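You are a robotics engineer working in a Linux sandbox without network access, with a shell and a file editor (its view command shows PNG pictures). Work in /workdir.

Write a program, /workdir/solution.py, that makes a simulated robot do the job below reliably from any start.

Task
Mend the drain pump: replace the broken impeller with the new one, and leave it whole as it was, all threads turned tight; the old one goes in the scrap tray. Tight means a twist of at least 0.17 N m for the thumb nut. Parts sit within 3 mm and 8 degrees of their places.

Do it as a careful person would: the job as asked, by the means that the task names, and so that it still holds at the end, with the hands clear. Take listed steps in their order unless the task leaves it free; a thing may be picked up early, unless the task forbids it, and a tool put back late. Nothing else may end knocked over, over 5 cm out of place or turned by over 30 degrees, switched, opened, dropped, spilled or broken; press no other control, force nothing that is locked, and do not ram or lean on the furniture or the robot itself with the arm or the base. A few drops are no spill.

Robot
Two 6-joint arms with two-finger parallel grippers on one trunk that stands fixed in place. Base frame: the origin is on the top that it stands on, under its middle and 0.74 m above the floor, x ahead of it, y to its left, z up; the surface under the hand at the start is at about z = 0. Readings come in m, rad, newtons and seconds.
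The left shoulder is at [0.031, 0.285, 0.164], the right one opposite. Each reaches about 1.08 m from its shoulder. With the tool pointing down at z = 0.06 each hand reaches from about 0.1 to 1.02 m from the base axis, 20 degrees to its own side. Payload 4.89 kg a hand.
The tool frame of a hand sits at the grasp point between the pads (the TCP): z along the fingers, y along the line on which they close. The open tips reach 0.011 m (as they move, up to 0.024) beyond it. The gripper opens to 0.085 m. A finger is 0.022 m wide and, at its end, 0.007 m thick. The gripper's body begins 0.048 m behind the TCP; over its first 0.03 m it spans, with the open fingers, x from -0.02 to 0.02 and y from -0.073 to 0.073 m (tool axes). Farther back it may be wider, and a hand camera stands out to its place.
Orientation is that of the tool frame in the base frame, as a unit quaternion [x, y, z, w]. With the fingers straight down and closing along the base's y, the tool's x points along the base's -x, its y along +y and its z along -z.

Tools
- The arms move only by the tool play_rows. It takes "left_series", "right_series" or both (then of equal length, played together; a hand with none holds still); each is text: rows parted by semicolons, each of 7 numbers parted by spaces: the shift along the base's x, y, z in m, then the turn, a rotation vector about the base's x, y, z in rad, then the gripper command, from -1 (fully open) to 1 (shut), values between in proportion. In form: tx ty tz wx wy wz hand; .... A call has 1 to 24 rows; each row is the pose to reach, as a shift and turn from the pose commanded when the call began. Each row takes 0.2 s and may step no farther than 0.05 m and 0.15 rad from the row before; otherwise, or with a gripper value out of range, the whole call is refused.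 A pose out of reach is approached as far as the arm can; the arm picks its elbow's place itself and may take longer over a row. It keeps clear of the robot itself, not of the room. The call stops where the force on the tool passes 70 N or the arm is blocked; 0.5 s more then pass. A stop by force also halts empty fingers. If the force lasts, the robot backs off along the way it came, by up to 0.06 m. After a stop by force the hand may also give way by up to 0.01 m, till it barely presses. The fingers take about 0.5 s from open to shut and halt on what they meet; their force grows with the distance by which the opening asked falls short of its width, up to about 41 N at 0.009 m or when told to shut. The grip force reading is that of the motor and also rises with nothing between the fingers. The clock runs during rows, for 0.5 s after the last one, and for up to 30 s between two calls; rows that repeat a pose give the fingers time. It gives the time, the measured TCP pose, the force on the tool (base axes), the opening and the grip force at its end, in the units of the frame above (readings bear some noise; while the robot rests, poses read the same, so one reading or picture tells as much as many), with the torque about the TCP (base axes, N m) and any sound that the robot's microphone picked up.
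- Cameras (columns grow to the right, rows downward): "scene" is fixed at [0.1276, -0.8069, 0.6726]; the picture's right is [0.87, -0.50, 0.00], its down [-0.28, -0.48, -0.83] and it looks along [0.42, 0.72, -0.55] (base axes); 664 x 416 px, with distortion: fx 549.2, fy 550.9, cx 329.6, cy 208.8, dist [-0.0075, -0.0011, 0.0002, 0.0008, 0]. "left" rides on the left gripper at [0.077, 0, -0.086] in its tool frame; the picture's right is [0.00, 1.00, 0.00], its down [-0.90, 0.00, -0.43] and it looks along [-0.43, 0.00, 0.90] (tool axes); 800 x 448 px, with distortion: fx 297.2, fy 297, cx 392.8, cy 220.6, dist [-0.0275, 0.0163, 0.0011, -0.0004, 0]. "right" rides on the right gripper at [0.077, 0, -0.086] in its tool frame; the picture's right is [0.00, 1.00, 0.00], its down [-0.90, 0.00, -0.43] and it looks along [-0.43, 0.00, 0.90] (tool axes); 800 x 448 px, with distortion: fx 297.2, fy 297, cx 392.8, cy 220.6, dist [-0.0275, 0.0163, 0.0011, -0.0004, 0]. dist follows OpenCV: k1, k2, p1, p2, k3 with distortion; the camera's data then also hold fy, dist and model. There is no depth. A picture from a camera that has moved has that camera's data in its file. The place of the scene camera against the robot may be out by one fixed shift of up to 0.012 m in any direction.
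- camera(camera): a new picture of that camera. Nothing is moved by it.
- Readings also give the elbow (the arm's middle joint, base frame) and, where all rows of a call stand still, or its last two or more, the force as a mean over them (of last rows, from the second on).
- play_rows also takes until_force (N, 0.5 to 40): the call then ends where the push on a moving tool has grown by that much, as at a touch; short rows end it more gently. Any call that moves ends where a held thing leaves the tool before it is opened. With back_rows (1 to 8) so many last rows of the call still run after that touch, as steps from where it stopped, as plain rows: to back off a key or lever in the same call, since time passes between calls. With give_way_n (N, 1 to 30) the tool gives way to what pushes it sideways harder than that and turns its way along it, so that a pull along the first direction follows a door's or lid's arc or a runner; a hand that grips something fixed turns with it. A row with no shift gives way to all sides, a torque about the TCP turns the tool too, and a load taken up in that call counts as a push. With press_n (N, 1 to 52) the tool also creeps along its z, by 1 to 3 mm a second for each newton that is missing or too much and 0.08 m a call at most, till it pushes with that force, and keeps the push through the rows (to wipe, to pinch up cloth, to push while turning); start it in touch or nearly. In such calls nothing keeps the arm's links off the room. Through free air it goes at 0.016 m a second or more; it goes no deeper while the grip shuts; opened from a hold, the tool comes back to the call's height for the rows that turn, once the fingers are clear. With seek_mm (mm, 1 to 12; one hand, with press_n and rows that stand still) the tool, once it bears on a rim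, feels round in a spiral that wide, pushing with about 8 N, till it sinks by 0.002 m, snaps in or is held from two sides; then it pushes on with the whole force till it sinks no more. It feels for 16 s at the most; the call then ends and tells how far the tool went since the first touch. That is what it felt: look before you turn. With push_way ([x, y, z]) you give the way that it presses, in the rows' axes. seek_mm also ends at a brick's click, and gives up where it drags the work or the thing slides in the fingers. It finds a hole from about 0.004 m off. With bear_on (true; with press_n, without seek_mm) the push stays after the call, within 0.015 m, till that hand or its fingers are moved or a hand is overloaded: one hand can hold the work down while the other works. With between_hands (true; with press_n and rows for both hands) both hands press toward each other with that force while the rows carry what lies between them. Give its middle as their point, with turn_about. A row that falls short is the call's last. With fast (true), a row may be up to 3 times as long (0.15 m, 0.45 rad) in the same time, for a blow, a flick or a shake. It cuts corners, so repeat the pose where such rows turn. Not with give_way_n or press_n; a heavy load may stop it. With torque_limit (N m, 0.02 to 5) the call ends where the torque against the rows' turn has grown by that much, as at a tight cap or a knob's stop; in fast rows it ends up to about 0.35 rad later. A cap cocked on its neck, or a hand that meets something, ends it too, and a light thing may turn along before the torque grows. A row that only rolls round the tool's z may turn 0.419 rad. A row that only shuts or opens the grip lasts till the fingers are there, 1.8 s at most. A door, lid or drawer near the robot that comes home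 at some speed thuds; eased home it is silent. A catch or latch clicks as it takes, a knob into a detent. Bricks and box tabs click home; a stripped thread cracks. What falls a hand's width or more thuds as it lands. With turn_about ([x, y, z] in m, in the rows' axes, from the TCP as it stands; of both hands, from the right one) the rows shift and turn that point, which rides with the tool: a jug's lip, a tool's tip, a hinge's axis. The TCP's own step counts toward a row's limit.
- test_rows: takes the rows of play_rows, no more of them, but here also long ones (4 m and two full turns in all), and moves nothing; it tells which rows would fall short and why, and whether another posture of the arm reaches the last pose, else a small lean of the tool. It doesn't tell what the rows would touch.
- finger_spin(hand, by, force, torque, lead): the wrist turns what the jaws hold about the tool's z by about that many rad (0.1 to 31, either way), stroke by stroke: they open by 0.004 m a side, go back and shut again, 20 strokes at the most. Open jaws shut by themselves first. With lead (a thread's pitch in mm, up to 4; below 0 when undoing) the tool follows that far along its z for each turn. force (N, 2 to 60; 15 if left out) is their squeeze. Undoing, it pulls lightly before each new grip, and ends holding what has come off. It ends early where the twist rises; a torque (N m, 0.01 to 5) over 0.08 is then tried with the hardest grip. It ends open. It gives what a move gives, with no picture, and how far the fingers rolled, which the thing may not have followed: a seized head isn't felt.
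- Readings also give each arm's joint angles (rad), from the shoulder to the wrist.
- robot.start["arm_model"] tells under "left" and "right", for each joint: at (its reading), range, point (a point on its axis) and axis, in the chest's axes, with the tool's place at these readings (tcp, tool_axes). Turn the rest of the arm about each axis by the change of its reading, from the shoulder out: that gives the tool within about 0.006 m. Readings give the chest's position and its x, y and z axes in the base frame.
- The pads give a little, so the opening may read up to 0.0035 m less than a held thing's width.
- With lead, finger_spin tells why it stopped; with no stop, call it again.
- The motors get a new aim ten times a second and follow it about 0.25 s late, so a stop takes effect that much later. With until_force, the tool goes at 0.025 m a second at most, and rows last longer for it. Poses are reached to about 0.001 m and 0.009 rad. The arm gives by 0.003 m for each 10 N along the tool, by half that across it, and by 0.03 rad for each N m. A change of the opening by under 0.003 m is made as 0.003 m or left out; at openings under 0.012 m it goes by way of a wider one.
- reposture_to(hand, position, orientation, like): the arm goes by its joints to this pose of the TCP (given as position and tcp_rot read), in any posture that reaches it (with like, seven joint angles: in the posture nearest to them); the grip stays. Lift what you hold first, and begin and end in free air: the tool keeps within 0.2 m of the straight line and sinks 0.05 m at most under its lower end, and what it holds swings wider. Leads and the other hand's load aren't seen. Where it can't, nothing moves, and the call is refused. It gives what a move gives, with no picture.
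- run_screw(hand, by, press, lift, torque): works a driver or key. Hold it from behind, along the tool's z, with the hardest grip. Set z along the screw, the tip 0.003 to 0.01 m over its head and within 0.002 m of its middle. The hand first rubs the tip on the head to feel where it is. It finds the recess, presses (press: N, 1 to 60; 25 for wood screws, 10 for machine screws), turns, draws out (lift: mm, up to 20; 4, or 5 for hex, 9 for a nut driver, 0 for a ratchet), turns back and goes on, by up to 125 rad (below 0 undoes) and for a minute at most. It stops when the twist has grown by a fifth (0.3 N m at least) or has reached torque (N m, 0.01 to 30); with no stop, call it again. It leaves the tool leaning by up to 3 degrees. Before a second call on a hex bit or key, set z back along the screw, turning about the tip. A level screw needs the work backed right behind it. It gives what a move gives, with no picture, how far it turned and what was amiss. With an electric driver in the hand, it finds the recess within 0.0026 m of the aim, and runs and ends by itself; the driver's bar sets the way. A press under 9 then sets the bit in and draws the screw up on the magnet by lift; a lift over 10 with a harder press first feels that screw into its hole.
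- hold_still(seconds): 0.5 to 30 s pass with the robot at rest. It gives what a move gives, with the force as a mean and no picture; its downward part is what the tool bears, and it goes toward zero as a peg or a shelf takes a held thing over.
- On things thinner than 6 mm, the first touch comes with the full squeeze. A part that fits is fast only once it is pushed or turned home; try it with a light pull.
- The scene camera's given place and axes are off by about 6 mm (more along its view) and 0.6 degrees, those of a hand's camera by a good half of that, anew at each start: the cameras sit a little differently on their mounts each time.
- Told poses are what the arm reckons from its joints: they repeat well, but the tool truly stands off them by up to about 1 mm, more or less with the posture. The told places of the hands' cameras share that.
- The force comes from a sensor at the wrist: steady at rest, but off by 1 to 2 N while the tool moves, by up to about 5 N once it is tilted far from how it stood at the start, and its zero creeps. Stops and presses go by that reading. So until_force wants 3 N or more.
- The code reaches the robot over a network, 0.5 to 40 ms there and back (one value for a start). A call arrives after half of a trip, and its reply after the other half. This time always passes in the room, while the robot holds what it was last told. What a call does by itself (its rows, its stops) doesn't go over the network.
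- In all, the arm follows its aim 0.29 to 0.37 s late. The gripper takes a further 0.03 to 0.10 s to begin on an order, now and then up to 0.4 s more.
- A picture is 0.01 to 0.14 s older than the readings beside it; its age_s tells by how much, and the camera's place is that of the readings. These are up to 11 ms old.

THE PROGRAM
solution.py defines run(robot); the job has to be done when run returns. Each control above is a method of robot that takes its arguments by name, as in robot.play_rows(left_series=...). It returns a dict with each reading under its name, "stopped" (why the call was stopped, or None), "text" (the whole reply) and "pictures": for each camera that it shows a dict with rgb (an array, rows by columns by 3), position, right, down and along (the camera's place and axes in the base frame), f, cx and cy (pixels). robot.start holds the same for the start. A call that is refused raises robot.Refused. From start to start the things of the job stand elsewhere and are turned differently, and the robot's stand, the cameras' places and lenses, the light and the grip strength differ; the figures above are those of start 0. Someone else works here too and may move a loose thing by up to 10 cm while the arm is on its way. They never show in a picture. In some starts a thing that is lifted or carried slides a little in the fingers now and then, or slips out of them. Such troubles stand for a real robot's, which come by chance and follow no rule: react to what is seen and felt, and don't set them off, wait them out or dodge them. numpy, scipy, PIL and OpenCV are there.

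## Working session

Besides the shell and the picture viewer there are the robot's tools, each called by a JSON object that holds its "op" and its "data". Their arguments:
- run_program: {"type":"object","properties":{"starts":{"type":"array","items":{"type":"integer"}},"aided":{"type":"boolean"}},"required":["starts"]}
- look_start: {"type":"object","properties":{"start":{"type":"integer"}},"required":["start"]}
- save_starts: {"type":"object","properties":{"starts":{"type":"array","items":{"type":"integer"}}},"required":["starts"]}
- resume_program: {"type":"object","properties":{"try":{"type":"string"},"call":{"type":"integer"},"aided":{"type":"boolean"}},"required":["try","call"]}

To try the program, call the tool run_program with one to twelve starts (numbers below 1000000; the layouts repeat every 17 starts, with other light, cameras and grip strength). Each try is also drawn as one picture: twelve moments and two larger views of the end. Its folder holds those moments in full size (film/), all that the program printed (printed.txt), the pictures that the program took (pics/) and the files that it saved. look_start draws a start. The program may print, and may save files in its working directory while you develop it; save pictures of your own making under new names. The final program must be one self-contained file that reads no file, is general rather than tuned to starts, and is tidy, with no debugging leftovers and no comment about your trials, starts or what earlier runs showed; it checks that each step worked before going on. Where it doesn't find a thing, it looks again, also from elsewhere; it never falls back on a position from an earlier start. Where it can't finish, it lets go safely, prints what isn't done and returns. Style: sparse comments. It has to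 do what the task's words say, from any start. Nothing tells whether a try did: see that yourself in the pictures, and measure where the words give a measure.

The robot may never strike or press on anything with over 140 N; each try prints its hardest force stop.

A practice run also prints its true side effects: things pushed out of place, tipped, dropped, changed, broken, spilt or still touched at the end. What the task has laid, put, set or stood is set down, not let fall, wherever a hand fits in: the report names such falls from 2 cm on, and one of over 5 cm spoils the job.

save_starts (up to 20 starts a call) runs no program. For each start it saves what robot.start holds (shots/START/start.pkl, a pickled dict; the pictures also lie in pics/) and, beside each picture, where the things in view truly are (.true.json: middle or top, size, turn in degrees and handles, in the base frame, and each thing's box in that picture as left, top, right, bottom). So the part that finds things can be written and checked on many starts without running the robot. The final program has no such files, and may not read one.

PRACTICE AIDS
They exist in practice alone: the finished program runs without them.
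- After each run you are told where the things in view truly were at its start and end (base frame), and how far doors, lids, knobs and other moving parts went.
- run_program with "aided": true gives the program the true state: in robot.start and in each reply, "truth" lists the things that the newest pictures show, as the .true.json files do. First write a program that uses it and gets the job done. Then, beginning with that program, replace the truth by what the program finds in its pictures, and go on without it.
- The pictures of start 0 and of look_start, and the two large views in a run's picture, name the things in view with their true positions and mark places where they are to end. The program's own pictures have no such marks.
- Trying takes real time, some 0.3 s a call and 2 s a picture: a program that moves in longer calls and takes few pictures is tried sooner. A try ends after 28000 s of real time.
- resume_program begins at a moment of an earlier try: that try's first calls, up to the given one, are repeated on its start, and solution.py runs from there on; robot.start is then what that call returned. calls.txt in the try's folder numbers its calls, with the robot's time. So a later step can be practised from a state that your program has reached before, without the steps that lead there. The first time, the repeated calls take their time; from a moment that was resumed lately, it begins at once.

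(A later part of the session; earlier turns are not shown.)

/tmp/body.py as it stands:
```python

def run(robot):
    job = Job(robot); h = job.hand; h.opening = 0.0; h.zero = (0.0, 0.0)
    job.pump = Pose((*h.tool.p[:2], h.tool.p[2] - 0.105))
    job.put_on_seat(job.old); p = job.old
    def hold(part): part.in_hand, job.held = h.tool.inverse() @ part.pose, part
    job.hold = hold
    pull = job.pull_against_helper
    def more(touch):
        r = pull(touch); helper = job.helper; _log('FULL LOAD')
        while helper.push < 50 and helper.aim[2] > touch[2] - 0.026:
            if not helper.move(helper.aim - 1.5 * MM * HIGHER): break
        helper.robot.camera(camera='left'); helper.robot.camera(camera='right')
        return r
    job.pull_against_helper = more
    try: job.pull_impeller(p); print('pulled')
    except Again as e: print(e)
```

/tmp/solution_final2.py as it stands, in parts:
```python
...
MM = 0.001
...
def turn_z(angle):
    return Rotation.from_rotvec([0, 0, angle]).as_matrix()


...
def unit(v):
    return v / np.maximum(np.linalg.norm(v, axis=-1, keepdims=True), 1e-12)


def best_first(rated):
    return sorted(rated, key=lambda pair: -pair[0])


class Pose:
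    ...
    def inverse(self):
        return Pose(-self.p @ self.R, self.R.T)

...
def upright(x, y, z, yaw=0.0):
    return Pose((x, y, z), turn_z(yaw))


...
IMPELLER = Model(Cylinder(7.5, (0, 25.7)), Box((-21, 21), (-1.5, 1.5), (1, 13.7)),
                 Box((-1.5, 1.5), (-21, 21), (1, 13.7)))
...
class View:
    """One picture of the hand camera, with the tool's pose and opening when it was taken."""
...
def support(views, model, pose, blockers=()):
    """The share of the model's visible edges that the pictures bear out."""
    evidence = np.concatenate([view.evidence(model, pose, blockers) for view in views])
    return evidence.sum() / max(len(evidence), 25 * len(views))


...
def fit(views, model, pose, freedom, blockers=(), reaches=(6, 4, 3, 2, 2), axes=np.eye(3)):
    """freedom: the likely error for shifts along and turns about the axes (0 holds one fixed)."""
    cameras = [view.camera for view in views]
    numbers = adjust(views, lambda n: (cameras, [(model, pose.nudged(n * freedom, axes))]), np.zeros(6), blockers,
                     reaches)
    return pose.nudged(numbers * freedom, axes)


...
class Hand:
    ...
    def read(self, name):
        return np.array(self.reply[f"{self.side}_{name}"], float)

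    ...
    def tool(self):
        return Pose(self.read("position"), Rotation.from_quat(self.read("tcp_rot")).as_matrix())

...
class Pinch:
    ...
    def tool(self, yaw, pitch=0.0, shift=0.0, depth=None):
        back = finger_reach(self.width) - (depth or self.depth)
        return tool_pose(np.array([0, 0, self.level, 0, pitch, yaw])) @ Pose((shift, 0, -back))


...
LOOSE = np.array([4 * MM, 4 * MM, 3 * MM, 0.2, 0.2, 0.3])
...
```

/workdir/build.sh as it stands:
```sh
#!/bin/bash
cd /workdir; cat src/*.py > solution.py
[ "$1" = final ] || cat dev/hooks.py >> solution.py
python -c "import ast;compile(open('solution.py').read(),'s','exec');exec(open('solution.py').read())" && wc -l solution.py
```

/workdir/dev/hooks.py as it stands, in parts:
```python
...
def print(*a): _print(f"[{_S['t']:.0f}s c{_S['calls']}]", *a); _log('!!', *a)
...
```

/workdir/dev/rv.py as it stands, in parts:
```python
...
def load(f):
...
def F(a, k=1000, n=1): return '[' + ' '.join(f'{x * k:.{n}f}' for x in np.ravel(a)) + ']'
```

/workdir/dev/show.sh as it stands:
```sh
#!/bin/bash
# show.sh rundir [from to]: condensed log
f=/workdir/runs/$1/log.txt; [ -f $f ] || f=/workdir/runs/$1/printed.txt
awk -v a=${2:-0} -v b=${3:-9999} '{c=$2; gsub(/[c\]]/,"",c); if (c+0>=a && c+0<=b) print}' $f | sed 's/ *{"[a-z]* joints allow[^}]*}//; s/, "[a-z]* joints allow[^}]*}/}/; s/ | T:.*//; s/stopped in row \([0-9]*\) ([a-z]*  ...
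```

View /tmp/m143.png

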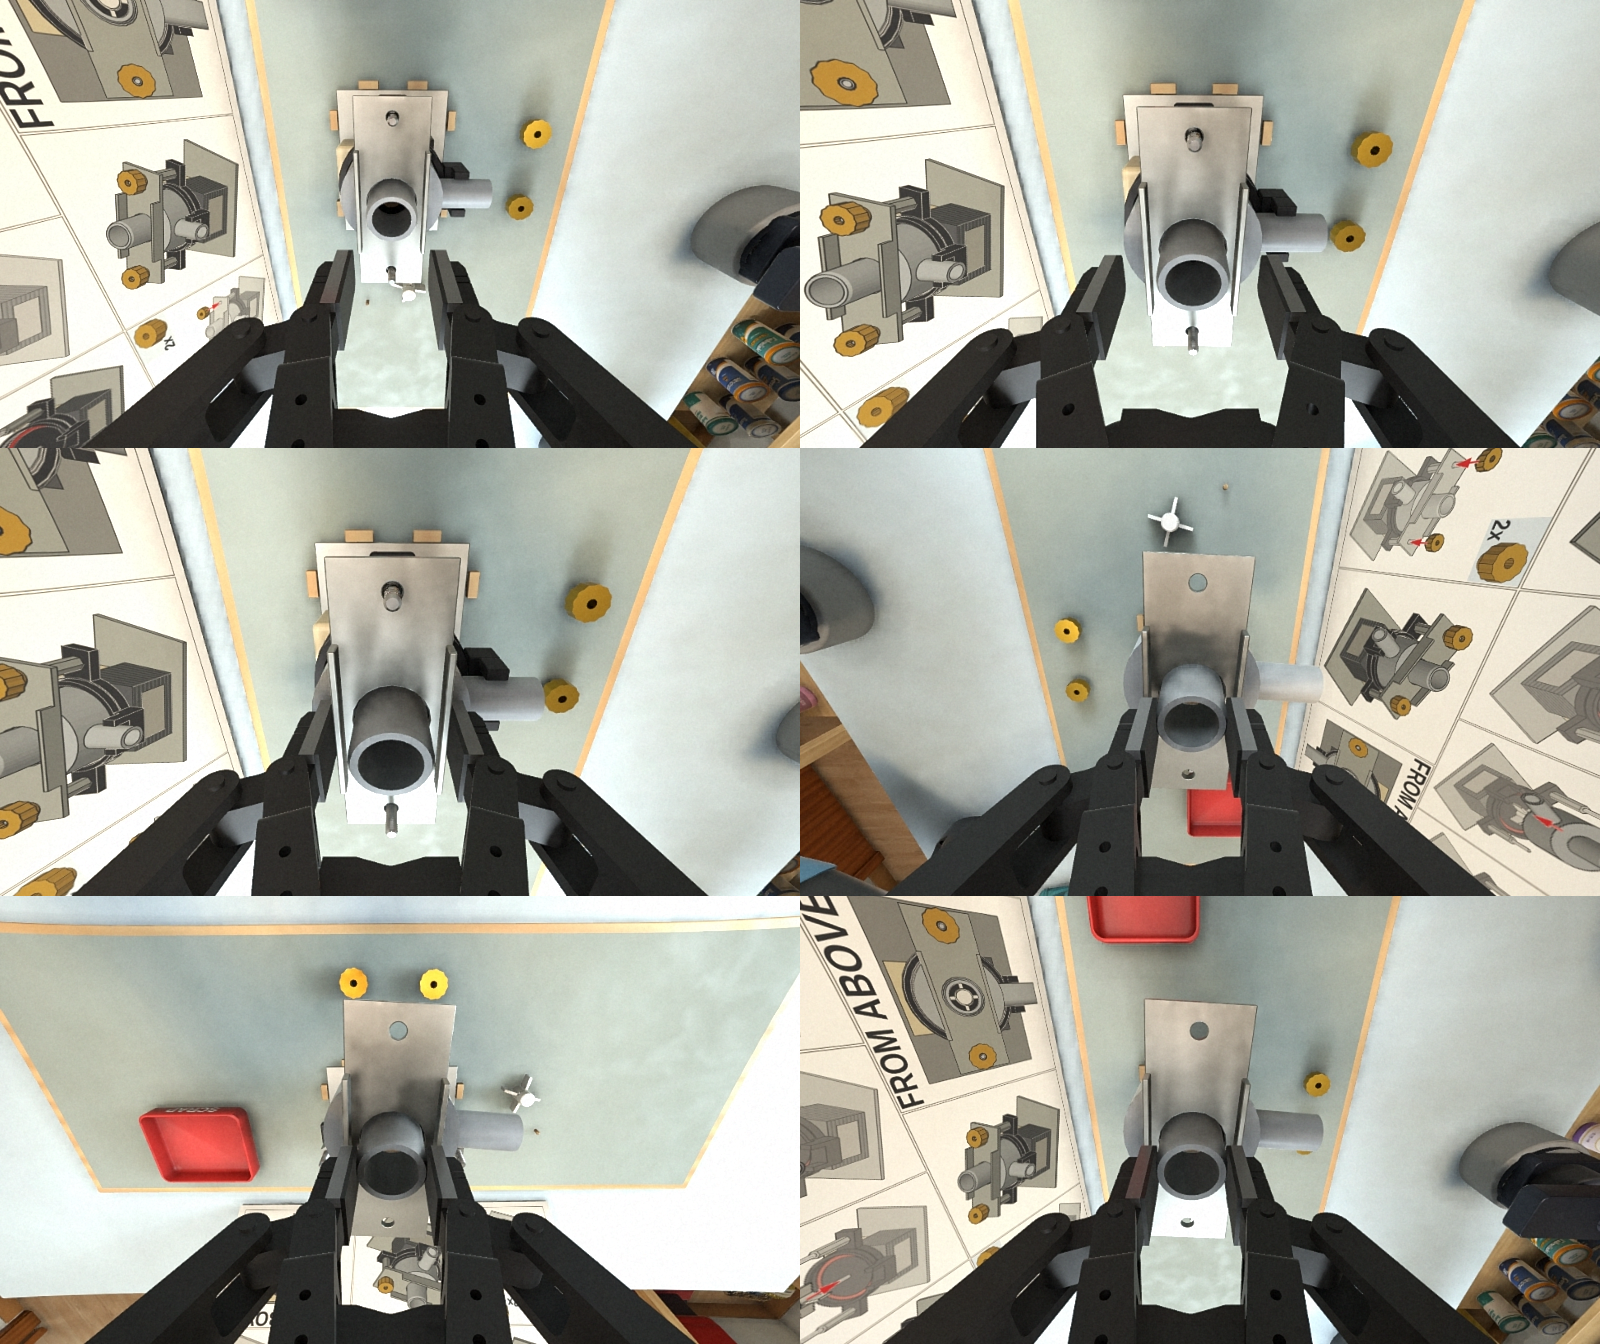

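```bash
cd /workdir; cat runs/035_start138/printed.txt; cat runs/035_start141/printed.txt; tail -3 runs/035_start141/calls.txt; python - <<'E'
import json,glob,numpy as np
for f in sorted(glob.glob('runs/035_start138/pics/*_right.json')):
    d=json.load(open(f)); r=d['right']; print(f[-14:-11], d['position'], round(np.degrees(np.arctan2(r[1],r[0]))-90,1))
E
```

```text
The pump is mended.
Trying again: the right thumb nut could not be turned.
The pump is mended.
521 978.5 s play_rows
522 978.5 s camera
523 980.3 s play_rows
000 [0.4936, -0.318, 0.4338] -0.0
007 [0.2832, -0.0498, 0.3953] -0.0
010 [0.393, 0.0058, 0.2846] -89.8
012 [0.391, -0.0713, 0.3197] -0.0
015 [0.2441, -0.0712, 0.2228] 0.0
017 [0.3154, -0.0713, 0.2851] 0.1
019 [0.3926, -0.1482, 0.2849] -269.9
022 [0.4695, -0.0711, 0.2846] -180.2
028 [0.3177, -0.1255, 0.2948] 0.2
030 [0.3179, -0.1255, 0.2453] 0.2
061 [0.3192, -0.1246, 0.2293] -0.1
066 [0.1904, -0.1171, 0.1609] 9.8
076 [0.3193, -0.0132, 0.2953] -0.1
079 [0.3194, -0.0133, 0.2461] -0.1
108 [0.3181, -0.0136, 0.2289] 0.6
112 [0.189, -0.0441, 0.1743] 10.8
121 [0.3963, -0.1464, 0.2945] -269.6
125 [0.3956, -0.1461, 0.2344] 89.8
129 [0.3948, -0.1463, 0.2136] 89.0
134 [0.2847, 0.0141, 0.155] 89.5
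142 [0.3198, -0.0707, 0.2944] 0.3
145 [0.3201, -0.0702, 0.2563] 0.3
149 [0.3197, -0.0694, 0.2226] 0.3
153 [0.1897, -0.2082, 0.1978] 0.3
162 [0.2993, -0.0084, 0.2956] 0.3
164 [0.3953, -0.1464, 0.295] 89.9
168 [0.3959, -0.1452, 0.2208] -269.7
172 [0.3946, -0.1449, 0.1998] 89.5
201 [0.3915, -0.2892, 0.1728] 89.8
209 [0.3952, -0.2939, 0.2951] 89.9
210 [0.3952, -0.2939, 0.295] 89.9
212 [0.4709, 0.1543, 0.2948] -214.3
215 [0.4725, 0.1535, 0.1565] -214.8
220 [0.4714, 0.1538, 0.136] -214.8
225 [0.3186, -0.0681, 0.227] -0.1
240 [0.3178, -0.0689, 0.2942] -0.1
242 [0.1888, -0.2078, 0.2944] -0.1
246 [0.1895, -0.1994, 0.1947] -7.0
250 [0.1914, -0.1994, 0.1602] -6.6
254 [0.3204, -0.0679, 0.2825] 0.5
260 [0.3206, -0.0686, 0.295] 0.1
263 [0.2848, 0.0142, 0.2951] 89.6
266 [0.2852, 0.014, 0.1391] -270.0
270 [0.2865, 0.0138, 0.1191] -270.0
274 [0.3954, -0.1458, 0.2563] 89.7
281 [0.3954, -0.1441, 0.2949] 89.5
283 [0.1897, -0.116, 0.2944] 9.7
285 [0.1896, -0.1165, 0.1462] 9.8
289 [0.1897, -0.1161, 0.1223] 9.8
293 [0.32, -0.1377, 0.2446] 9.8
300 [0.3203, -0.1384, 0.295] 10.3
302 [0.3198, -0.1236, 0.2948] -0.3
304 [0.3193, -0.1237, 0.2524] -0.2
337 [0.1897, -0.0428, 0.2946] 10.6
339 [0.1895, -0.0435, 0.1461] 10.6
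343 [0.1907, -0.0426, 0.1222] 10.1
347 [0.3202, -0.0258, 0.2442] 10.0
353 [0.3199, -0.026, 0.2954] 9.6
356 [0.3185, -0.0126, 0.2948] 0.0
358 [0.3188, -0.0129, 0.2513] 0.1
387 [0.3197, -0.0122, 0.2955] -0.4
390 [0.3198, -0.012, 0.2465] -0.4
425 [0.3198, -0.1244, 0.2954] 0.1
428 [0.3204, -0.1236, 0.2464] 0.1
452 [0.3188, -0.0121, 0.2953] 0.1
454 [0.3191, -0.013, 0.2462] 0.1
465 [0.3198, -0.1245, 0.2944] -0.0
467 [0.3194, -0.1237, 0.2459] 0.0
482 [0.32, -0.0113, 0.2951] -0.1
485 [0.3195, -0.0119, 0.2458] -0.1
497 [0.3199, -0.1243, 0.2953] -0.4
500 [0.3195, -0.1238, 0.2462] -0.8
510 [0.3952, -0.1443, 0.2945] 89.6
512 [0.319, -0.0659, 0.2947] -0.5
```

```bash
cd /workdir; python - <<'E'
from PIL import Image
d='runs/035_start138/pics/'
names=['212','215','220','225','240','254']
W=Image.new('RGB',(1500,1000))
for k,n in enumerate(names):
    im=Image.open(d+n+'_right.png').crop((270,120,520,370)).resize((500,500),Image.LANCZOS)
    W.paste(im,((k%3)*500,(k//3)*500))
W.save('/tmp/m138.png')
E
sed -n 160,200p runs/035_start138/calls.txt | tr '\n' ';'; cat dev/resume.py; cat dev/hooks.py
```

```text
160 328.9 s play_rows;161 330.0 s play_rows;162 331.2 s play_rows;163 332.9 s play_rows;164 335.4 s play_rows;165 338.6 s play_rows;166 339.7 s play_rows;167 343.0 s play_rows;168 343.0 s camera;169 344.5 s play_rows;170 346.8 s play_rows;171 348.6 s play_rows;172 349.9 s play_rows;173 351.1 s play_rows;174 352.8 s play_rows;175 352.8 s camera;176 353.1 s camera;177 356.6 s play_rows;178 356.6 s camera;179 358.1 s play_rows;180 364.5 s play_rows;181 364.5 s camera;182 365.9 s play_rows;183 367.5 s play_rows;184 368.8 s play_rows;185 368.8 s camera;186 370.1 s play_rows;187 371.4 s play_rows;188 376.3 s play_rows;189 377.5 s play_rows;190 377.5 s camera;191 378.9 s play_rows;192 380.4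 s play_rows;193 384.1 s play_rows;194 385.9 s play_rows;195 387.1 s play_rows;196 390.1 s play_rows;197 392.0 s play_rows;198 393.1 s play_rows;199 394.1 s play_rows;200 395.2 s play_rows;# resume.py RUN VIEW body.py : solution.py that restores the job's state from a saved view and runs body(job)
import sys, pickle, subprocess, numpy as np
run, view, body = sys.argv[1:4]
subprocess.run(['/workdir/build.sh'], stdout=subprocess.DEVNULL)
d = pickle.load(open(f'/workdir/runs/{run}/v{int(view):03d}.pkl', 'rb'))
L = lambda t: [x.tolist() if isinstance(x, np.ndarray) else x if isinstance(x, str) else float(x) if isinstance(x, float) else bool(x) for x in t]
state = dict(mount=L(d['mount']), pump=L(d['pump']), held=d['held'] and L(d['held']), parts={k: L(v) for k, v in d['parts'].items()}, mat=d['mat'].tolist())
open('/workdir/solution.py', 'a').write(f'''

_STATE = {state!r}
def restore(robot):
    job = Job(robot); s = _STATE
    job.mount, job.pump, job.mat_tint = Pose(*s['mount']), Pose(*s['pump']), np.array(s['mat'])
    for p in job.parts:
        if p.name in s['parts']:
            t = s['parts'][p.name]; p.pose, p.seated, p.lost, p.over_seat = Pose(*t[:2]), t[2], len(t) > 3 and t[3], t[4] if len(t) > 3 else 0.0
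        if s['held'] and s['held'][0] == p.name: job.held, p.in_hand = p, Pose(*s['held'][1:])
    return job
def finish(job, first):
    steps = job.steps()[first:]
    try:
        while steps:
            steps[0][1](); steps.pop(0)
        print("The pump is mended.")
    except (Stuck, Again) as trouble:
        print(f"Stopped: {{trouble}}. Not done: {{len(steps)}}")
    job.withdraw()
''' + open(body).read())


# ======== development hooks
import pickle, functools, traceback
def _f(a, k=1000, n=1): return '[' + ' '.join(f'{v * k:.{n}f}' for v in np.ravel(a)) + ']'
def _p(p): return 'None' if p is None else f'{_f(p.p)} yaw {np.degrees(p.yaw):.1f} tilt {np.degrees(p.tilt):.1f}'
_S = dict(n=0, calls=0, t=0, depth=0)
_print = print
def _log(*a):
    with open('log.txt', 'a') as f: _print(f"[{_S['t']:.0f}s c{_S['calls']}]" + ' ' * _S['depth'], *a, file=f)
def print(*a): _print(f"[{_S['t']:.0f}s c{_S['calls']}]", *a); _log('!!', *a)
_play = Hand.play
def play(self, steps, **o):
    r = _play(self, steps, **o); _S['calls'] += 1; _S['t'] = self.reply['time_s']
    std = ('time_s', 'left_', 'right_', 'chest', 'text', 'pictures', 'truth', 'stopped', 'right joints', 'left joints')
    extra = {k: v for k, v in self.reply.items() if not k.startswith(std)}
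    m = self.measured()
    _log(f"~{self.side[0]} n={len(steps)} {o or ''} to {_f(steps[-1][0][:3])} {_f(steps[-1][0][3:], 57.3)} err {_f((m - steps[-1][0])[:3])} {_f((m - steps[-1][0])[3:], 57.3)} F{_f(self.read('ft_force'), 1)} Mz {self.read('moment')[2]} gap {self.gap * 1000:.1f}", '' if r else 'NOT ' + str(self.reply['stopped'])[:110], extra or '')
    return r
Hand.play = play
def look(self):
    r = self.robot.camera(camera='right'); pic = r['pictures']['right']; _S['n'] += 1; _S['calls'] += 1
    v = View(pic, self.hand.tool, self.hand.gap, self.mount)
    d = dict(pic={k: x for k, x in pic.items() if k != 'rgb'}, p=self.hand.read('position'), q=self.hand.read('tcp_rot'), gap=self.hand.gap, truth=r.get('truth'), mount=(self.mount.p, self.mount.R),
             pump=self.pump and (self.pump.p, self.pump.R), held=self.held and (self.held.name, self.held.in_hand.p, self.held.in_hand.R), parts={p.name: (p.pose.p, p.pose.R, p.seated, p.lost, p.over_seat) for p in self.parts if p.pose is not None}, mat=self.mat_tint,
             helper=(self.helper.tool.p, self.helper.tool.R, self.helper.gap))
    pickle.dump(d, open(f"v{_S['n']:03d}.pkl", 'wb')); cv2.imwrite(f"v{_S['n']:03d}.png", pic['rgb'][..., ::-1])
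    T = [f"{t['name']} {_f(t['centre'], n=0)} {t.get('yaw')}/{t.get('tilt')}" for t in r.get('truth') or [] if 'centre' in t and t['name'] not in ('pump leaflet', 'teal t-shirt')]
    if self.held:
        for t in r.get('truth') or []:
            if t['name'].split()[-1] == self.held.name.split()[-1] and 'centre' in t and np.linalg.norm(np.array(t['centre']) - v.tool.p) < 0.07:
                _log('HELD', t['name'], _f(v.tool.inverse()(t['centre'])), 'tilt', t['tilt'], 'yaw', t['yaw'])
    for t in r.get('truth') or []:
        if 'centre' in t and t['name'] in ('new impeller', 'scrap tray', 'pump motor', 'clamp plate', 'pump housing'):
            was = _S.setdefault('was', {}).get(t['name']); h = self.held and t['name'].split()[-1] == self.held.name.split()[-1]
            if was and not h and not was[1] and np.linalg.norm(np.array(t['centre']) - was[0]) > 0.006: _log('MOVED', t['name'], was[0], '->', t['centre'], t['yaw'], t['tilt'])
            _S['was'][t['name']] = (t['centre'], h)
    _log(f"LOOK v{_S['n']:03d}", *(['| T:', '; '.join(T)] if T else []))
    return v
Bench.look = look
_support = support
def support(*a, **k):
    r = _support(*a, **k); _S.setdefault('sup', []).append(round(float(r), 2)); return r
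def _trace(cls, name, quiet=False):
    f = getattr(cls, name)
    def g(self, *a, **k):
        part = next((x for x in a if isinstance(x, Part)), self.held if name == 'follow_slide' else None)
        if not quiet: _log('>', name, part.name if part else '')
        _S['depth'] += 1; _S['sup'] = []
        try: r = f(self, *a, **k)
        finally: _S['depth'] -= 1
        if quiet:
            s = f"= {name} {part.name if part else ''} -> {r if isinstance(r, (bool, np.bool_, float)) else ''} sup {_S['sup'] if len(_S['sup']) < 12 else sorted(_S['sup'])[::-1][:8]} "
            if name == 'plan_grip': s += f'{_f(r[:3])} {_f(r[3:], 57.3)} in part {_f(part.pose.inverse()(r[:3]))} w {part.pinch.width}'
            elif name in ('measure_pump', 'fit_mount'): s += _p(self.pump) + ' ' + ' '.join(f"{p.name[:7]}{_f((self.pump.inverse() @ p.pose).p - p.seat.p)}{np.degrees(p.pose.yaw):.1f}" for p in self.standing() if p.seated and name != 'fit_mount')
            elif name in ('hold', 'follow_slide'): s += f"in hand {_f(part.in_hand.p)} {_f(Rotation.from_matrix(part.in_hand.R @ DOWN).as_rotvec(), 57.3)}"
            elif name == 'hunt': s += f'merit {r[0]:.2f} ' + _p(r[1])
            elif part: s += _p(part.pose) + (' SEATED' if part.seated else '')
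            _log(s)
        return r
    setattr(cls, name, g)
for _n in ('grasp', 'park', 'scrap', 'insert', 'unscrew', 'fit_nut', 'tighten', 'pull_impeller', 'search', 'calibrate', 'set_down', 'lift', 'fit_impeller', 'inspect', 'find_pump', 'carry', 'pull_against_helper'):
    _trace(Job, _n)
for _n in ('spot', 'measure_pump', 'sits', 'hold', 'follow_slide', 'hunt', 'plan_grip', 'fit_mount'):
    _trace(Job, _n, True)
```

View /tmp/m138.png

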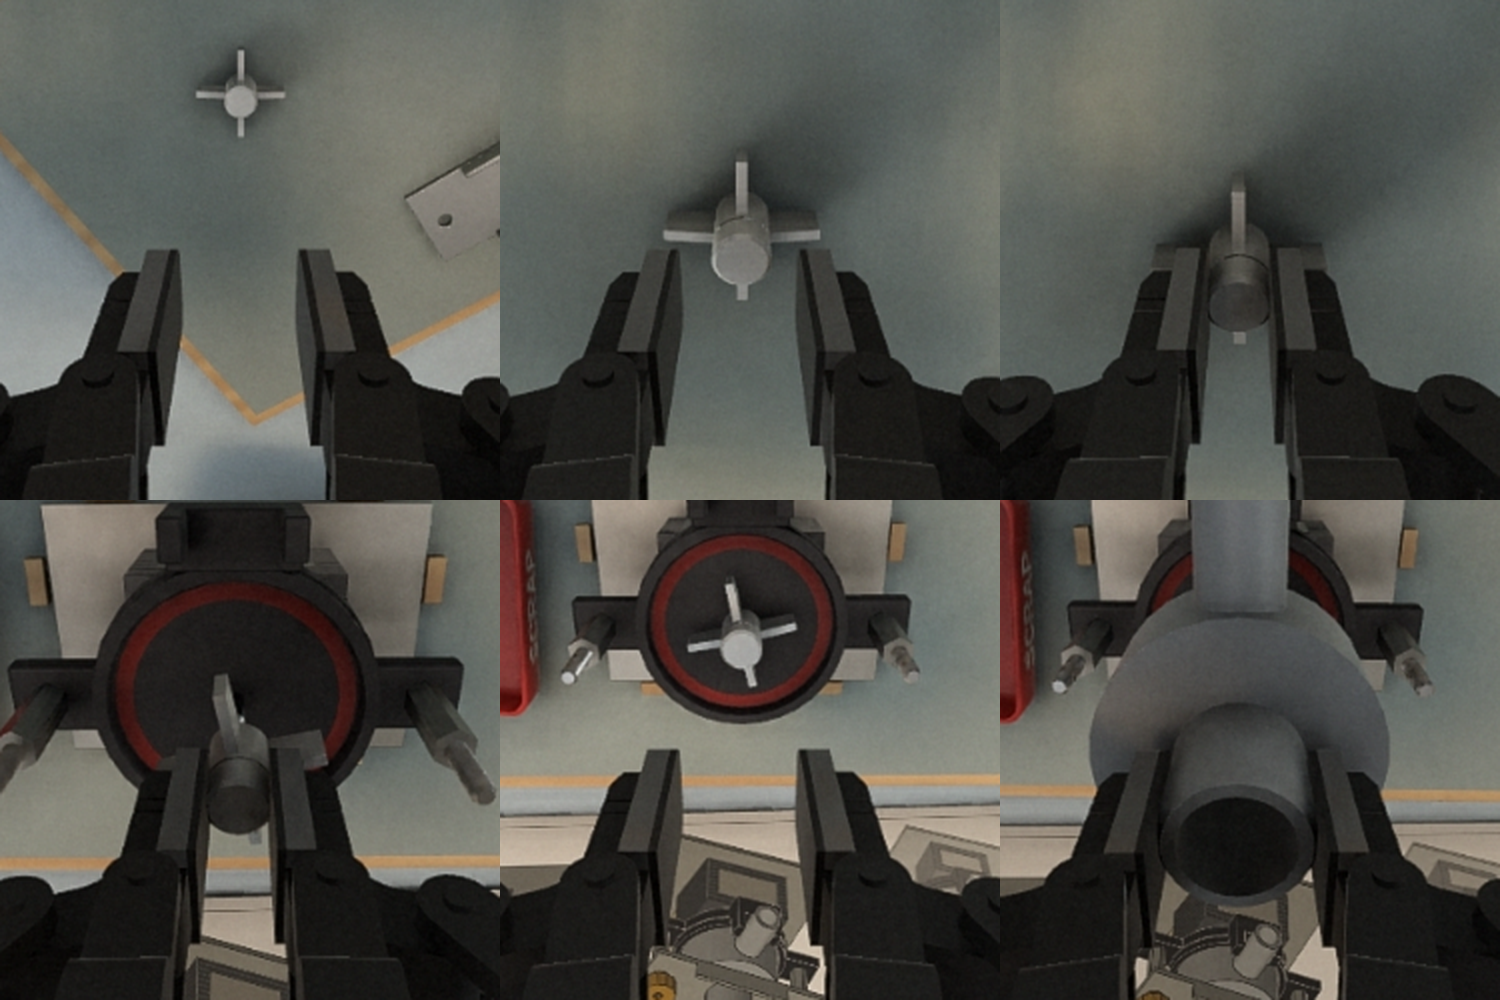

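```bash
cd /workdir; cat src/a_head.py src/c_*.py
```

```text
"""Replace the impeller of the drain pump.

The right hand does the work and finds everything with its own camera, by fitting
solid models of the parts to the edges in its pictures. The left hand holds the motor
down while the old impeller is pulled.
"""
from contextlib import suppress
from functools import lru_cache
from itertools import product

import cv2
import numpy as np
from scipy import ndimage
from scipy.optimize import least_squares
from scipy.spatial import cKDTree
from scipy.spatial.transform import Rotation

PI = np.pi
MM = 0.001
UP = np.array([0.0, 0.0, 1.0])


def turn_z(angle):
    return Rotation.from_rotvec([0, 0, angle]).as_matrix()


def turn_y(angle):
    return Rotation.from_rotvec([0, angle, 0]).as_matrix()


def wrap(angle, period=2 * PI):
    return (angle + period / 2) % period - period / 2


def unit(v):
    return v / np.maximum(np.linalg.norm(v, axis=-1, keepdims=True), 1e-12)


def best_first(rated):
    return sorted(rated, key=lambda pair: -pair[0])


class Pose:
    def __init__(self, p=(0, 0, 0), R=None):
        self.p = np.array(p, float)
        self.R = np.eye(3) if R is None else np.array(R, float)

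    def __call__(self, points):
        return np.asarray(points, float) @ self.R.T + self.p

    def __matmul__(self, other):
        return Pose(self(other.p), self.R @ other.R)

    def inverse(self):
        return Pose(-self.p @ self.R, self.R.T)

    def raised(self, dz):
        return Pose(self.p + dz * UP, self.R)

    def nudged(self, change, axes=np.eye(3)):
        """Shifted along and turned about the axes by the six numbers."""
        return Pose(self.p + axes @ change[:3], Rotation.from_rotvec(axes @ change[3:]).as_matrix() @ self.R)

    @property
    def yaw(self):
        return np.arctan2(-self.R[0, 1], self.R[1, 1])

    @property
    def tilt(self):
        return np.arccos(np.clip(self.R[2, 2], -1, 1))


def upright(x, y, z, yaw=0.0):
    return Pose((x, y, z), turn_z(yaw))


# ---------------------------------------------------------------- pictures

class View:
    """One picture of the hand camera, with the tool's pose and opening when it was taken."""

    def __init__(self, picture, tool, gap, mount):
        self.told = Pose(picture["position"], np.array([picture[k] for k in ("right", "down", "along")]).T)
        self.camera = self.told @ mount
        self.focal = np.array([picture["f"], picture.get("fy", picture["f"])])
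        self.centre = np.array([picture["cx"], picture["cy"]])
        self.dist = np.array(picture.get("dist", np.zeros(5)), float)
        self.rgb = cv2.GaussianBlur(picture["rgb"].astype(np.float32), (0, 0), 0.7)
        self.tone = np.log(self.rgb + 25)
        self.tool, self.gripper = tool, (Model(*gripper_boxes(gap)), tool)

    def project(self, points, camera=None):
        camera = camera or self.camera
        q = (points - camera.p) @ camera.R
        depth = np.maximum(q[..., 2], 1e-3)
        x, y = np.clip(q[..., 0] / depth, -3, 3), np.clip(q[..., 1] / depth, -3, 3)
        k1, k2, p1, p2, k3 = self.dist
        r2 = x * x + y * y
        radial = 1 + r2 * (k1 + r2 * (k2 + r2 * k3))
        return self.centre + self.focal * np.stack([x * radial + 2 * p1 * x * y + p2 * (r2 + 2 * x * x),
                                                    y * radial + p1 * (r2 + 2 * y * y) + 2 * p2 * x * y], -1)

    def shows(self, points, blockers=()):
        pixels = self.project(points)
        seen = ((pixels > 3) & (pixels < np.array(self.rgb.shape[1::-1]) - 4)).all(axis=1)
        for model, pose in (self.gripper, *blockers):
            back = pose.inverse()
            seen &= ~model.hides(back(points), back(self.camera.p))
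        return seen

    def sample(self, image, pixels):
        grid = np.asarray(pixels, np.float32)
        grid = grid if grid.ndim == 3 else grid[None]
        values = cv2.remap(image, grid[..., 0], grid[..., 1], cv2.INTER_LINEAR, borderMode=cv2.BORDER_REPLICATE)
        return values if np.ndim(pixels) == 3 else values[0]

    def outline(self, model, pose, blockers=(), spacing=3.0):
        """The model's edges that this picture should show: own points, pixels and normals."""
        step = spacing * np.linalg.norm(pose.p - self.camera.p) / self.focal[0]
        points, tangents = model.edges(pose.inverse()(self.camera.p), step)
        pixels = self.project(pose(points))
        along = self.project(pose(points + step * tangents)) - pixels
        keep = self.shows(pose(points), blockers) & (np.linalg.norm(along, axis=1) > 0.25 * spacing)
        return points[keep], pixels[keep], unit(along[keep])[:, ::-1] * [1, -1]

    def edge_offsets(self, pixels, normals, reach):
        """Distance along each normal to the likeliest edge, and that edge's strength (0 to 1)."""
        steps = np.arange(-reach - 1, reach + 1.01, 0.5)
        line = pixels[:, None] + steps[None, :, None] * normals[:, None]
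        beside = normals[:, None, ::-1] * [1, -1]
        profile = sum(self.sample(self.rgb, line + k * beside) for k in (-1, 0, 1)) / 3
        slope = np.sqrt(((profile[:, 2:] - profile[:, :-2]) ** 2).mean(axis=2))
        before, here, after = slope[:, :-2], slope[:, 1:-1], slope[:, 2:]
        steps = steps[2:-2]
        faint = 0.03 * (profile[:, 2:-2].mean(axis=2) + 25)
        strength = np.where((here >= before) & (here > after), here ** 2 / (here ** 2 + faint ** 2), 0)
        best = np.argmax(strength * np.exp(-0.7 * (steps / reach) ** 2), axis=1)
        pick = np.arange(len(best)), best
        bend = np.minimum(before[pick] - 2 * here[pick] + after[pick], -1e-9)
        return steps[best] + np.clip(0.25 * (before[pick] - after[pick]) / bend, -0.25, 0.25), strength[pick]

    def evidence(self, model, pose, blockers=()):
        """For each visible edge point of the model, how well the picture bears it out (0 to 1)."""
        _, pixels, normals = self.outline(model, pose, blockers)
        if not len(pixels):
            return np.zeros(0)
        offsets, strength = self.edge_offsets(pixels, normals, 2.0)
        return strength * np.exp(-(offsets / 1.2) ** 2)

    def edge_field(self, grid, cell, blockers):
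        """Edge directions (as doubled angles) of the picture, laid onto a level grid."""
        pixel = np.linalg.norm(grid - self.camera.p, axis=-1).min() / self.focal[0]
        flat = self.sample(cv2.GaussianBlur(self.tone, (0, 0), max(0.3, 0.5 * cell / pixel)), self.project(grid))
        along_x, along_y = np.gradient(flat, axis=(0, 1))
        field = ((along_x + 1j * along_y) ** 2).mean(axis=2)
        seen = self.shows(grid[::2, ::2].reshape(-1, 3), blockers).reshape(grid[::2, ::2].shape[:2])
        seen = seen.repeat(2, axis=0).repeat(2, axis=1)[:grid.shape[0], :grid.shape[1]]
        return ndimage.gaussian_filter(seen * field / (np.abs(field) + 0.03 ** 2), 0.6).astype(np.complex64)

    def tint(self, points):
        """Red against blue and red against green at these points."""
        red, green, blue = np.log(np.median(self.sample(self.rgb, self.project(points)), axis=0) + 5)
        return np.array([red - blue, red - green])


def support(views, model, pose, blockers=()):
    """The share of the model's visible edges that the pictures bear out."""
    evidence = np.concatenate([view.evidence(model, pose, blockers) for view in views])
    return evidence.sum() / max(len(evidence), 25 * len(views))


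def matches(views, model, period, lies, low, high, blockers=(), count=4, cell=1.5 * MM):
    """The likeliest poses of the model with its lowest point between two corners, best first.

    Each lie (a rotation) is tried at all yaws and gives up to count poses.
    """
    cells, directions = np.array([cell, cell, 2 * cell]), 12
    size = ((np.array(high) - low) / cells).astype(int) + 1
    shapes = []
    for lie in lies:
        points, tangents = (column @ lie.T for column in model.edges(10 * UP @ lie, 2 * cell))
        level = np.flatnonzero(np.abs(tangents[:, 2]) < 0.7)
        level = level[::max(1, len(level) // 100)]
        origin = -(model.cloud @ lie[2]).min() * UP
        shapes.append((lie, origin, points[level] + origin, np.arctan2(tangents[level, 1], tangents[level, 0])))
    every = np.concatenate([shape[2] for shape in shapes])
    margin = int(np.hypot(every[:, 0], every[:, 1]).max() / cell) + 2
    axes = [low[k] + cell * np.arange(-margin, size[k] + margin) for k in (0, 1)]
    levels = {h + k for h in np.round(every[:, 2] / cells[2]).astype(int) for k in range(size[2])}
    volume = np.zeros((directions, max(levels) + 1, len(axes[0]), len(axes[1])), np.float32)
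    phases = -np.exp(-2j * PI * np.arange(directions) / directions)[:, None, None]
    for h in levels:
        grid = np.stack(np.meshgrid(*axes, [low[2] + h * cells[2]], indexing="ij"), -1)[:, :, 0]
        volume[:, h] = (phases * sum(view.edge_field(grid, cell, blockers) for view in views)).real

    found = []
    for lie, origin, points, angles in shapes:
        best, best_yaw = np.full(size[[2, 0, 1]], -np.inf), np.zeros(size[[2, 0, 1]])
        for yaw in np.arange(0, period if abs(lie[2, 2]) > 0.999 else 2 * PI, 2 / margin):
            spots = np.round(points @ turn_z(yaw).T / cells).astype(int) + (margin, margin, 0)
            score = np.zeros(best.shape, np.float32)
            for (i, j, h), d in zip(spots, np.round((angles + yaw) / PI * directions).astype(int) % directions):
                score += volume[d, h:h + size[2], i:i + size[0], j:j + size[1]]
            best_yaw[score > best], best = yaw, np.maximum(best, score)
        peaks = np.argwhere(best == ndimage.maximum_filter(best, 7))
        for h, i, j in peaks[np.argsort(-best[tuple(peaks.T)])[:count]]:
            pose = Pose(low + cells * (i, j, h) + origin, turn_z(best_yaw[h, i, j]) @ lie)
            found.append((best[h, i, j] / len(points), pose))
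    return [pose for _, pose in best_first(found)]


def adjust(views, arrange, numbers, blockers=(), reaches=(6, 4, 3, 2, 2)):
    """Find the numbers that lay the bodies' edges onto the pictures' edges.

    arrange(numbers) gives each view's camera and the bodies; a number of 1 is a likely error.
    """
    count = len(numbers)
    for reach in reaches:
        cameras, bodies = arrange(numbers)
        nudged = [arrange(numbers + 0.01 * e) for e in np.eye(count)]
        rows, wanted, weights = [], [], []
        for i, view in enumerate(views):
            view.camera = cameras[i]
            for k, body in enumerate(bodies):
                points, pixels, normals = view.outline(*body, [*bodies[:k], *bodies[k + 1:], *blockers])
                if len(points) < 8:
                    continue
                offsets, strength = view.edge_offsets(pixels, normals, reach)
                shifts = [view.project(b[k][1](points), c[i]) - pixels for c, b in nudged]
                rows.append((np.array(shifts) * normals).sum(axis=2).T / 0.01)
                wanted.append(offsets)
                weights.append(strength)
        if not rows:
            break
        rows, wanted, weights = np.concatenate(rows), np.concatenate(wanted), np.concatenate(weights)
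        step = np.zeros(count)
        for _ in range(5):
            w = weights / (1 + ((wanted - rows @ step) / (0.3 * reach)) ** 2) ** 2
            step = np.linalg.solve(rows.T @ (w[:, None] * rows) + np.eye(count), rows.T @ (w * wanted) - numbers)
        numbers = numbers + step
    return numbers


def fit(views, model, pose, freedom, blockers=(), reaches=(6, 4, 3, 2, 2), axes=np.eye(3)):
    """freedom: the likely error for shifts along and turns about the axes (0 holds one fixed)."""
    cameras = [view.camera for view in views]
    numbers = adjust(views, lambda n: (cameras, [(model, pose.nudged(n * freedom, axes))]), np.zeros(6), blockers,
                     reaches)
    return pose.nudged(numbers * freedom, axes)
```

```bash
cd /workdir; cat dev/ed.py dev/rv.py dev/inject.py dev/hi.sh; ls runs | awk -F_ '{print $1}' | uniq -c | tr '\n' ';'; for r in runs/*/; do [ -f $r/log.txt ] && echo -n "$(basename $r) "; done
```

```text
def sub(path, old, new):
    path = '/workdir/' + path
    s = open(path).read(); assert s.count(old) == 1, (path, old, s.count(old)); open(path, 'w').write(s.replace(old, new))
def cut(path, start, end, new):
    path = '/workdir/' + path
    s = open(path).read(); a = s.index(start); b = s.index(end, a) if end else len(s); open(path, 'w').write(s[:a] + new + s[b:])
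A, B, C, D, E, F, G, H = 'src/a_head.py src/b_shapes.py src/c_vision.py src/d_hand.py src/e_parts.py src/f_bench.py src/g_handling.py src/h_job.py'.split()
K = 'dev/hooks.py'
# helpers to replay saved views with the current sources
import sys, pickle, glob
for f in sorted(glob.glob('/workdir/src/*.py')): exec(compile(open(f).read(), f, 'exec'))
_vt = open('/workdir/dev/vt.py').read(); exec(_vt[_vt.index('def draw'):_vt.index('def six')])
class Fake:
    def __init__(s, d):
        hq = Rotation.from_matrix(d['helper'][1]).as_quat()
        s.start = {'right_ft_force': [0] * 3, 'left_ft_force': [0] * 3, 'right_moment': [0] * 3, 'left_moment': [0] * 3, 'right_position': d['p'], 'right_tcp_rot': d['q'], 'right_finger_gap': d['gap'], 'right_finger_force': 0, 'right_joint angles': [0.6] + [0] * 6,
                   'left_position': d['helper'][0], 'left_tcp_rot': hq, 'left_finger_gap': d['helper'][2], 'left_finger_force': 0, 'left_joint angles': [0] * 7}
def load(f):
    d = pickle.load(open(f, 'rb')); job = Job(Fake(d))
    job.mount, job.mat_tint = Pose(*d['mount']), d['mat']; job.pump = d['pump'] and Pose(*d['pump'])
    for p in job.parts:
        if p.name in d['parts']:
            t = d['parts'][p.name]; p.pose, p.seated, p.lost = Pose(*t[:2]), t[2], len(t) > 3 and t[3]
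            p.over_seat = t[4] if len(t) > 3 else float(p.seated and p in job.nuts) * max(0, (job.pump.inverse() @ p.pose).p[2] - p.seat.p[2])
        if d['held'] and d['held'][0] == p.name: job.held, p.in_hand = p, Pose(*d['held'][1:])
    rgb = cv2.imread(f[:-3] + 'png')[..., ::-1].copy()
    v = View(dict(d['pic'], rgb=rgb), job.hand.tool, d['gap'], job.mount); v.raw, v.d = rgb, d
    return job, v
def F(a, k=1000, n=1): return '[' + ' '.join(f'{x * k:.{n}f}' for x in np.ravel(a)) + ']'

# ======== injected troubles (development only)
_rng = None
def _R(job):
    global _rng
    if _rng is None:
        _rng = np.random.default_rng([SEED, int(job.robot.start['pictures']['right']['rgb'].sum()) % 100000])
    return _rng
_I = dict(job=None, left=None, drops=0, seen=set())
_hold = Job.hold
def hold(self, part):
    _hold(self, part); r = _R(self); _I['job'] = self
    _I['left'] = None
    if _I['drops'] < MAX_DROPS and any(w in part.name for w in WHICH) and r.random() < P_DROP:
        _I['left'] = r.uniform(*WAY); _I['z0'] = self.hand.aim[2]
Job.hold = hold
_play2 = Hand.play
def play(self, steps, **o):
    job = _I['job']
    if job and self.side == 'right' and job.held and _I['left'] is not None and not o and not job.held.seated:
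        last = self.aim
        for k, (aim, opening) in enumerate(steps):
            _I['left'] -= np.linalg.norm((aim - last)[:3]); last = aim
            if _I['left'] < 0:
                _I['left'] = None; _I['drops'] += 1
                print('INJECT drop', job.held.name, _f(job.pump.inverse()((tool_pose(aim) @ job.held.in_hand).p)))
                _play2(self, steps[:k + 1] + [(aim, job.held.pinch.width + 0.012)] * 3)
                _play2(self, [(aim, 0.0)] * 2)
                return False
    return _play2(self, steps, **o)
Hand.play = play
_grasp = Job.grasp
def grasp(self, part):
    r = _R(self)
    if not part.seated and not part.lost and r.random() < P_MOVE:
        a = r.uniform(0, 2 * PI)
        p = part.pose.p + 0.09 * turn_z(a)[:, 0]
        q = self.pump.inverse()(p)
        if -0.17 < q[0] < 0.1 and np.hypot(*q[:2]) > 0.1:
            part.pose = Pose(p, turn_z(r.uniform(-0.2, 0.2)) @ part.pose.R); print('INJECT belief', part.name, _f(p))
    return _grasp(self, part)
Job.grasp = grasp
#!/bin/bash
# hi.sh RUN from to [lines]: decisions only
/workdir/dev/show.sh $1 $2 $3 | grep -E "NOT|!!|= |HELD|until_force|> (park|insert|set_down|lift)" | sed 's/ err \[[^]]*\] \[[^]]*\]//; s/w 0.0248[0-9]*//; s/the commanded pose is now.*//; s/ ->  sup \[\]//; s/\(sup \[[0-9.]*, [0-9.]*, [0-9.]*\)[^]]*\]/\1]/; s/^\[[0-9]*s /[/; s/  */ /g' | cut -c1-${W:-170} | head -${4:-60}
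      1 002;      1 003;      1 004;      1 005;      1 006;      1 007;      1 008;      1 009;      1 010;      1 011;      1 012;      1 013;      2 014;     12 015;      4 016;      1 017;      8 018;      1 019;      1 020;      1 021;      1 022;      2 023;      8 024;      6 025;      4 026;      6 027;     12 028;      1 029;     12 030;     12 031;      1 032;      1 033;      1 034;     12 035;018_start0 018_start1 018_start2 018_start3 018_start4 018_start6 018_start7 018_start8 019_start0 020_start0 021_start0 022_start8 023_start4 023_start8 024_start1 024_start11 024_start13 024_start2 024_start3 024_start6 024_start7 024_start9 025_start0 025_start10 025_start12 025_start14 025_start15 025_start5 026_start0 026_start12 026_start15 026_start5 027_start11 027_start12 027_start16 027_start2 027_start4 027_start7 028_start100 028_start101 028_start102 028_start103 028_start104 028_start105 028_start106 028_start107 028_start108 028_start109 028_start110 028_start111 030_start112 030_start113 030_start114 030_start115 030_start116 030_start117 030_start118 030_start119 030_start120 030_start121 030_start122 030_start123 033_start130 034_start130 
```

```bash
cd /workdir; grep -h "follow_slide" runs/0{28,30}*/log.txt | sed 's/.*= follow_slide //' | awk '{print $1,$2}' | sort | uniq -c; grep -h -B1 "follow_slide" runs/030_start112/log.txt | cut -c1-230 | head -12; cat > /tmp/s1.py <<'E'
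exec(open('/workdir/dev/rv.py').read())
import json,re,time
from PIL import Image
def pic(run,n):
    d=json.load(open(f'/workdir/runs/{run}/pics/{n}_right.json')); d['rgb']=np.array(Image.open(f'/workdir/runs/{run}/pics/{n}_right.png').convert('RGB')); return d
cam=Pose([0.077,0,-0.086],np.array([[0,1,0],unit(np.array([-0.9,0,-0.43])),unit(np.array([-0.43,0,0.9]))]).T)
def view(run,n,gap):
    p=pic(run,n); told=Pose(p['position'],np.array([p[k] for k in('right','down','along')]).T)
    return View(p,told@cam.inverse(),gap,Pose())
a,b=view('035_start138','220',0.0148),view('035_start138','225',0.0148)
best=best_first((support([a],IMPELLER,q),q) for q in (fit([a],IMPELLER,upright(*(a.tool.p[:2]+[dx,dy]),0.009,a.tool.yaw),LOOSE*[1,1,1,0,0,1]) for dx in(-.003,0,.003) for dy in (-.003,0,.003)))[0]
print(best[0]); ih=a.tool.inverse()@best[1]; print(F(ih.p))
before=b.tool@ih
print('before',support([b],IMPELLER,before))
for t in np.arange(-0.5,0.51,0.1):
    t0=time.time();q=fit([b],IMPELLER,before@Pose(R=turn_z(t)),np.array([0.5*MM,0.3*MM,1*MM,0,0,0.05]),axes=b.tool.R)
    print(round(t,2),round(support([b],IMPELLER,q),2),F((before.inverse()@q).p),round(np.degrees((before.inverse()@q).yaw),1),round(time.time()-t0,2))
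E
python /tmp/s1.py
```

```text
     24 broken impeller
     49 clamp plate
     48 housing ->
     49 left thumb
     34 new impeller
     48 right thumb
[127s c50]  LOOK v011
[127s c50]  = follow_slide right thumb nut ->  sup [0.7, 0.76, 0.76, 0.74, 0.3, 0.29, 0.74, 0.7, 0.55] in hand [-0.9 -0.8 27.8] [-0.2 0.1 -0.1]
--
[224s c87]  LOOK v015
[224s c87]  = follow_slide left thumb nut ->  sup [0.77, 0.76, 0.76, 0.74, 0.3, 0.29, 0.74, 0.72, 0.54] in hand [-0.5 -0.8 27.7] [0.0 -0.0 -0.1]
--
[255s c106]  = spot new impeller -> True sup [0.75, 0.09, 0.11, 0.11, 0.27, 0.11, 0.75] [358.2 74.9 9.7] yaw 9.9 tilt 0.0
[255s c106]  = follow_slide clamp plate ->  sup [0.68, 0.76, 0.81, 0.81, 0.41, 0.57, 0.81, 0.45, 0.81] in hand [0.5 -0.3 24.4] [-0.1 0.3 90.3]
--
[284s c125]  = spot left thumb nut -> True sup [0.83, 0.35, 0.33, 0.83] [264.2 -31.7 9.7] yaw 10.0 tilt 0.0
[284s c125]  = follow_slide housing ->  sup [0.59, 0.62, 0.65, 0.44, 0.4, 0.43, 0.65, 0.31, 0.22] in hand [0.5 -0.7 65.6] [-0.2 0.0 1.6]
--
0.6302505552297691
[1.9 -1.7 42.6]
before 0.42941554484004285
-0.5 0.3 [-0.0 0.0 0.0] -28.2 0.01
-0.4 0.33 [-0.3 0.1 -0.6] -26.0 0.01
-0.3 0.37 [0.1 0.0 0.6] -16.3 0.01
-0.2 0.35 [0.1 -0.0 0.6] -10.0 0.01
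-0.1 0.35 [-0.2 0.1 -0.1] -4.9 0.01
-0.0 0.46 [0.0 0.0 0.3] 0.9 0.01
0.1 0.69 [-0.2 -0.1 -1.1] 11.2 0.01
0.2 0.73 [-0.2 -0.0 -1.5] 11.5 0.01
0.3 0.5 [0.2 -0.1 0.6] 19.0 0.01
0.4 0.48 [0.3 0.1 0.5] 21.2 0.01
0.5 0.35 [-0.2 0.1 -0.2] 29.2 0.01
```

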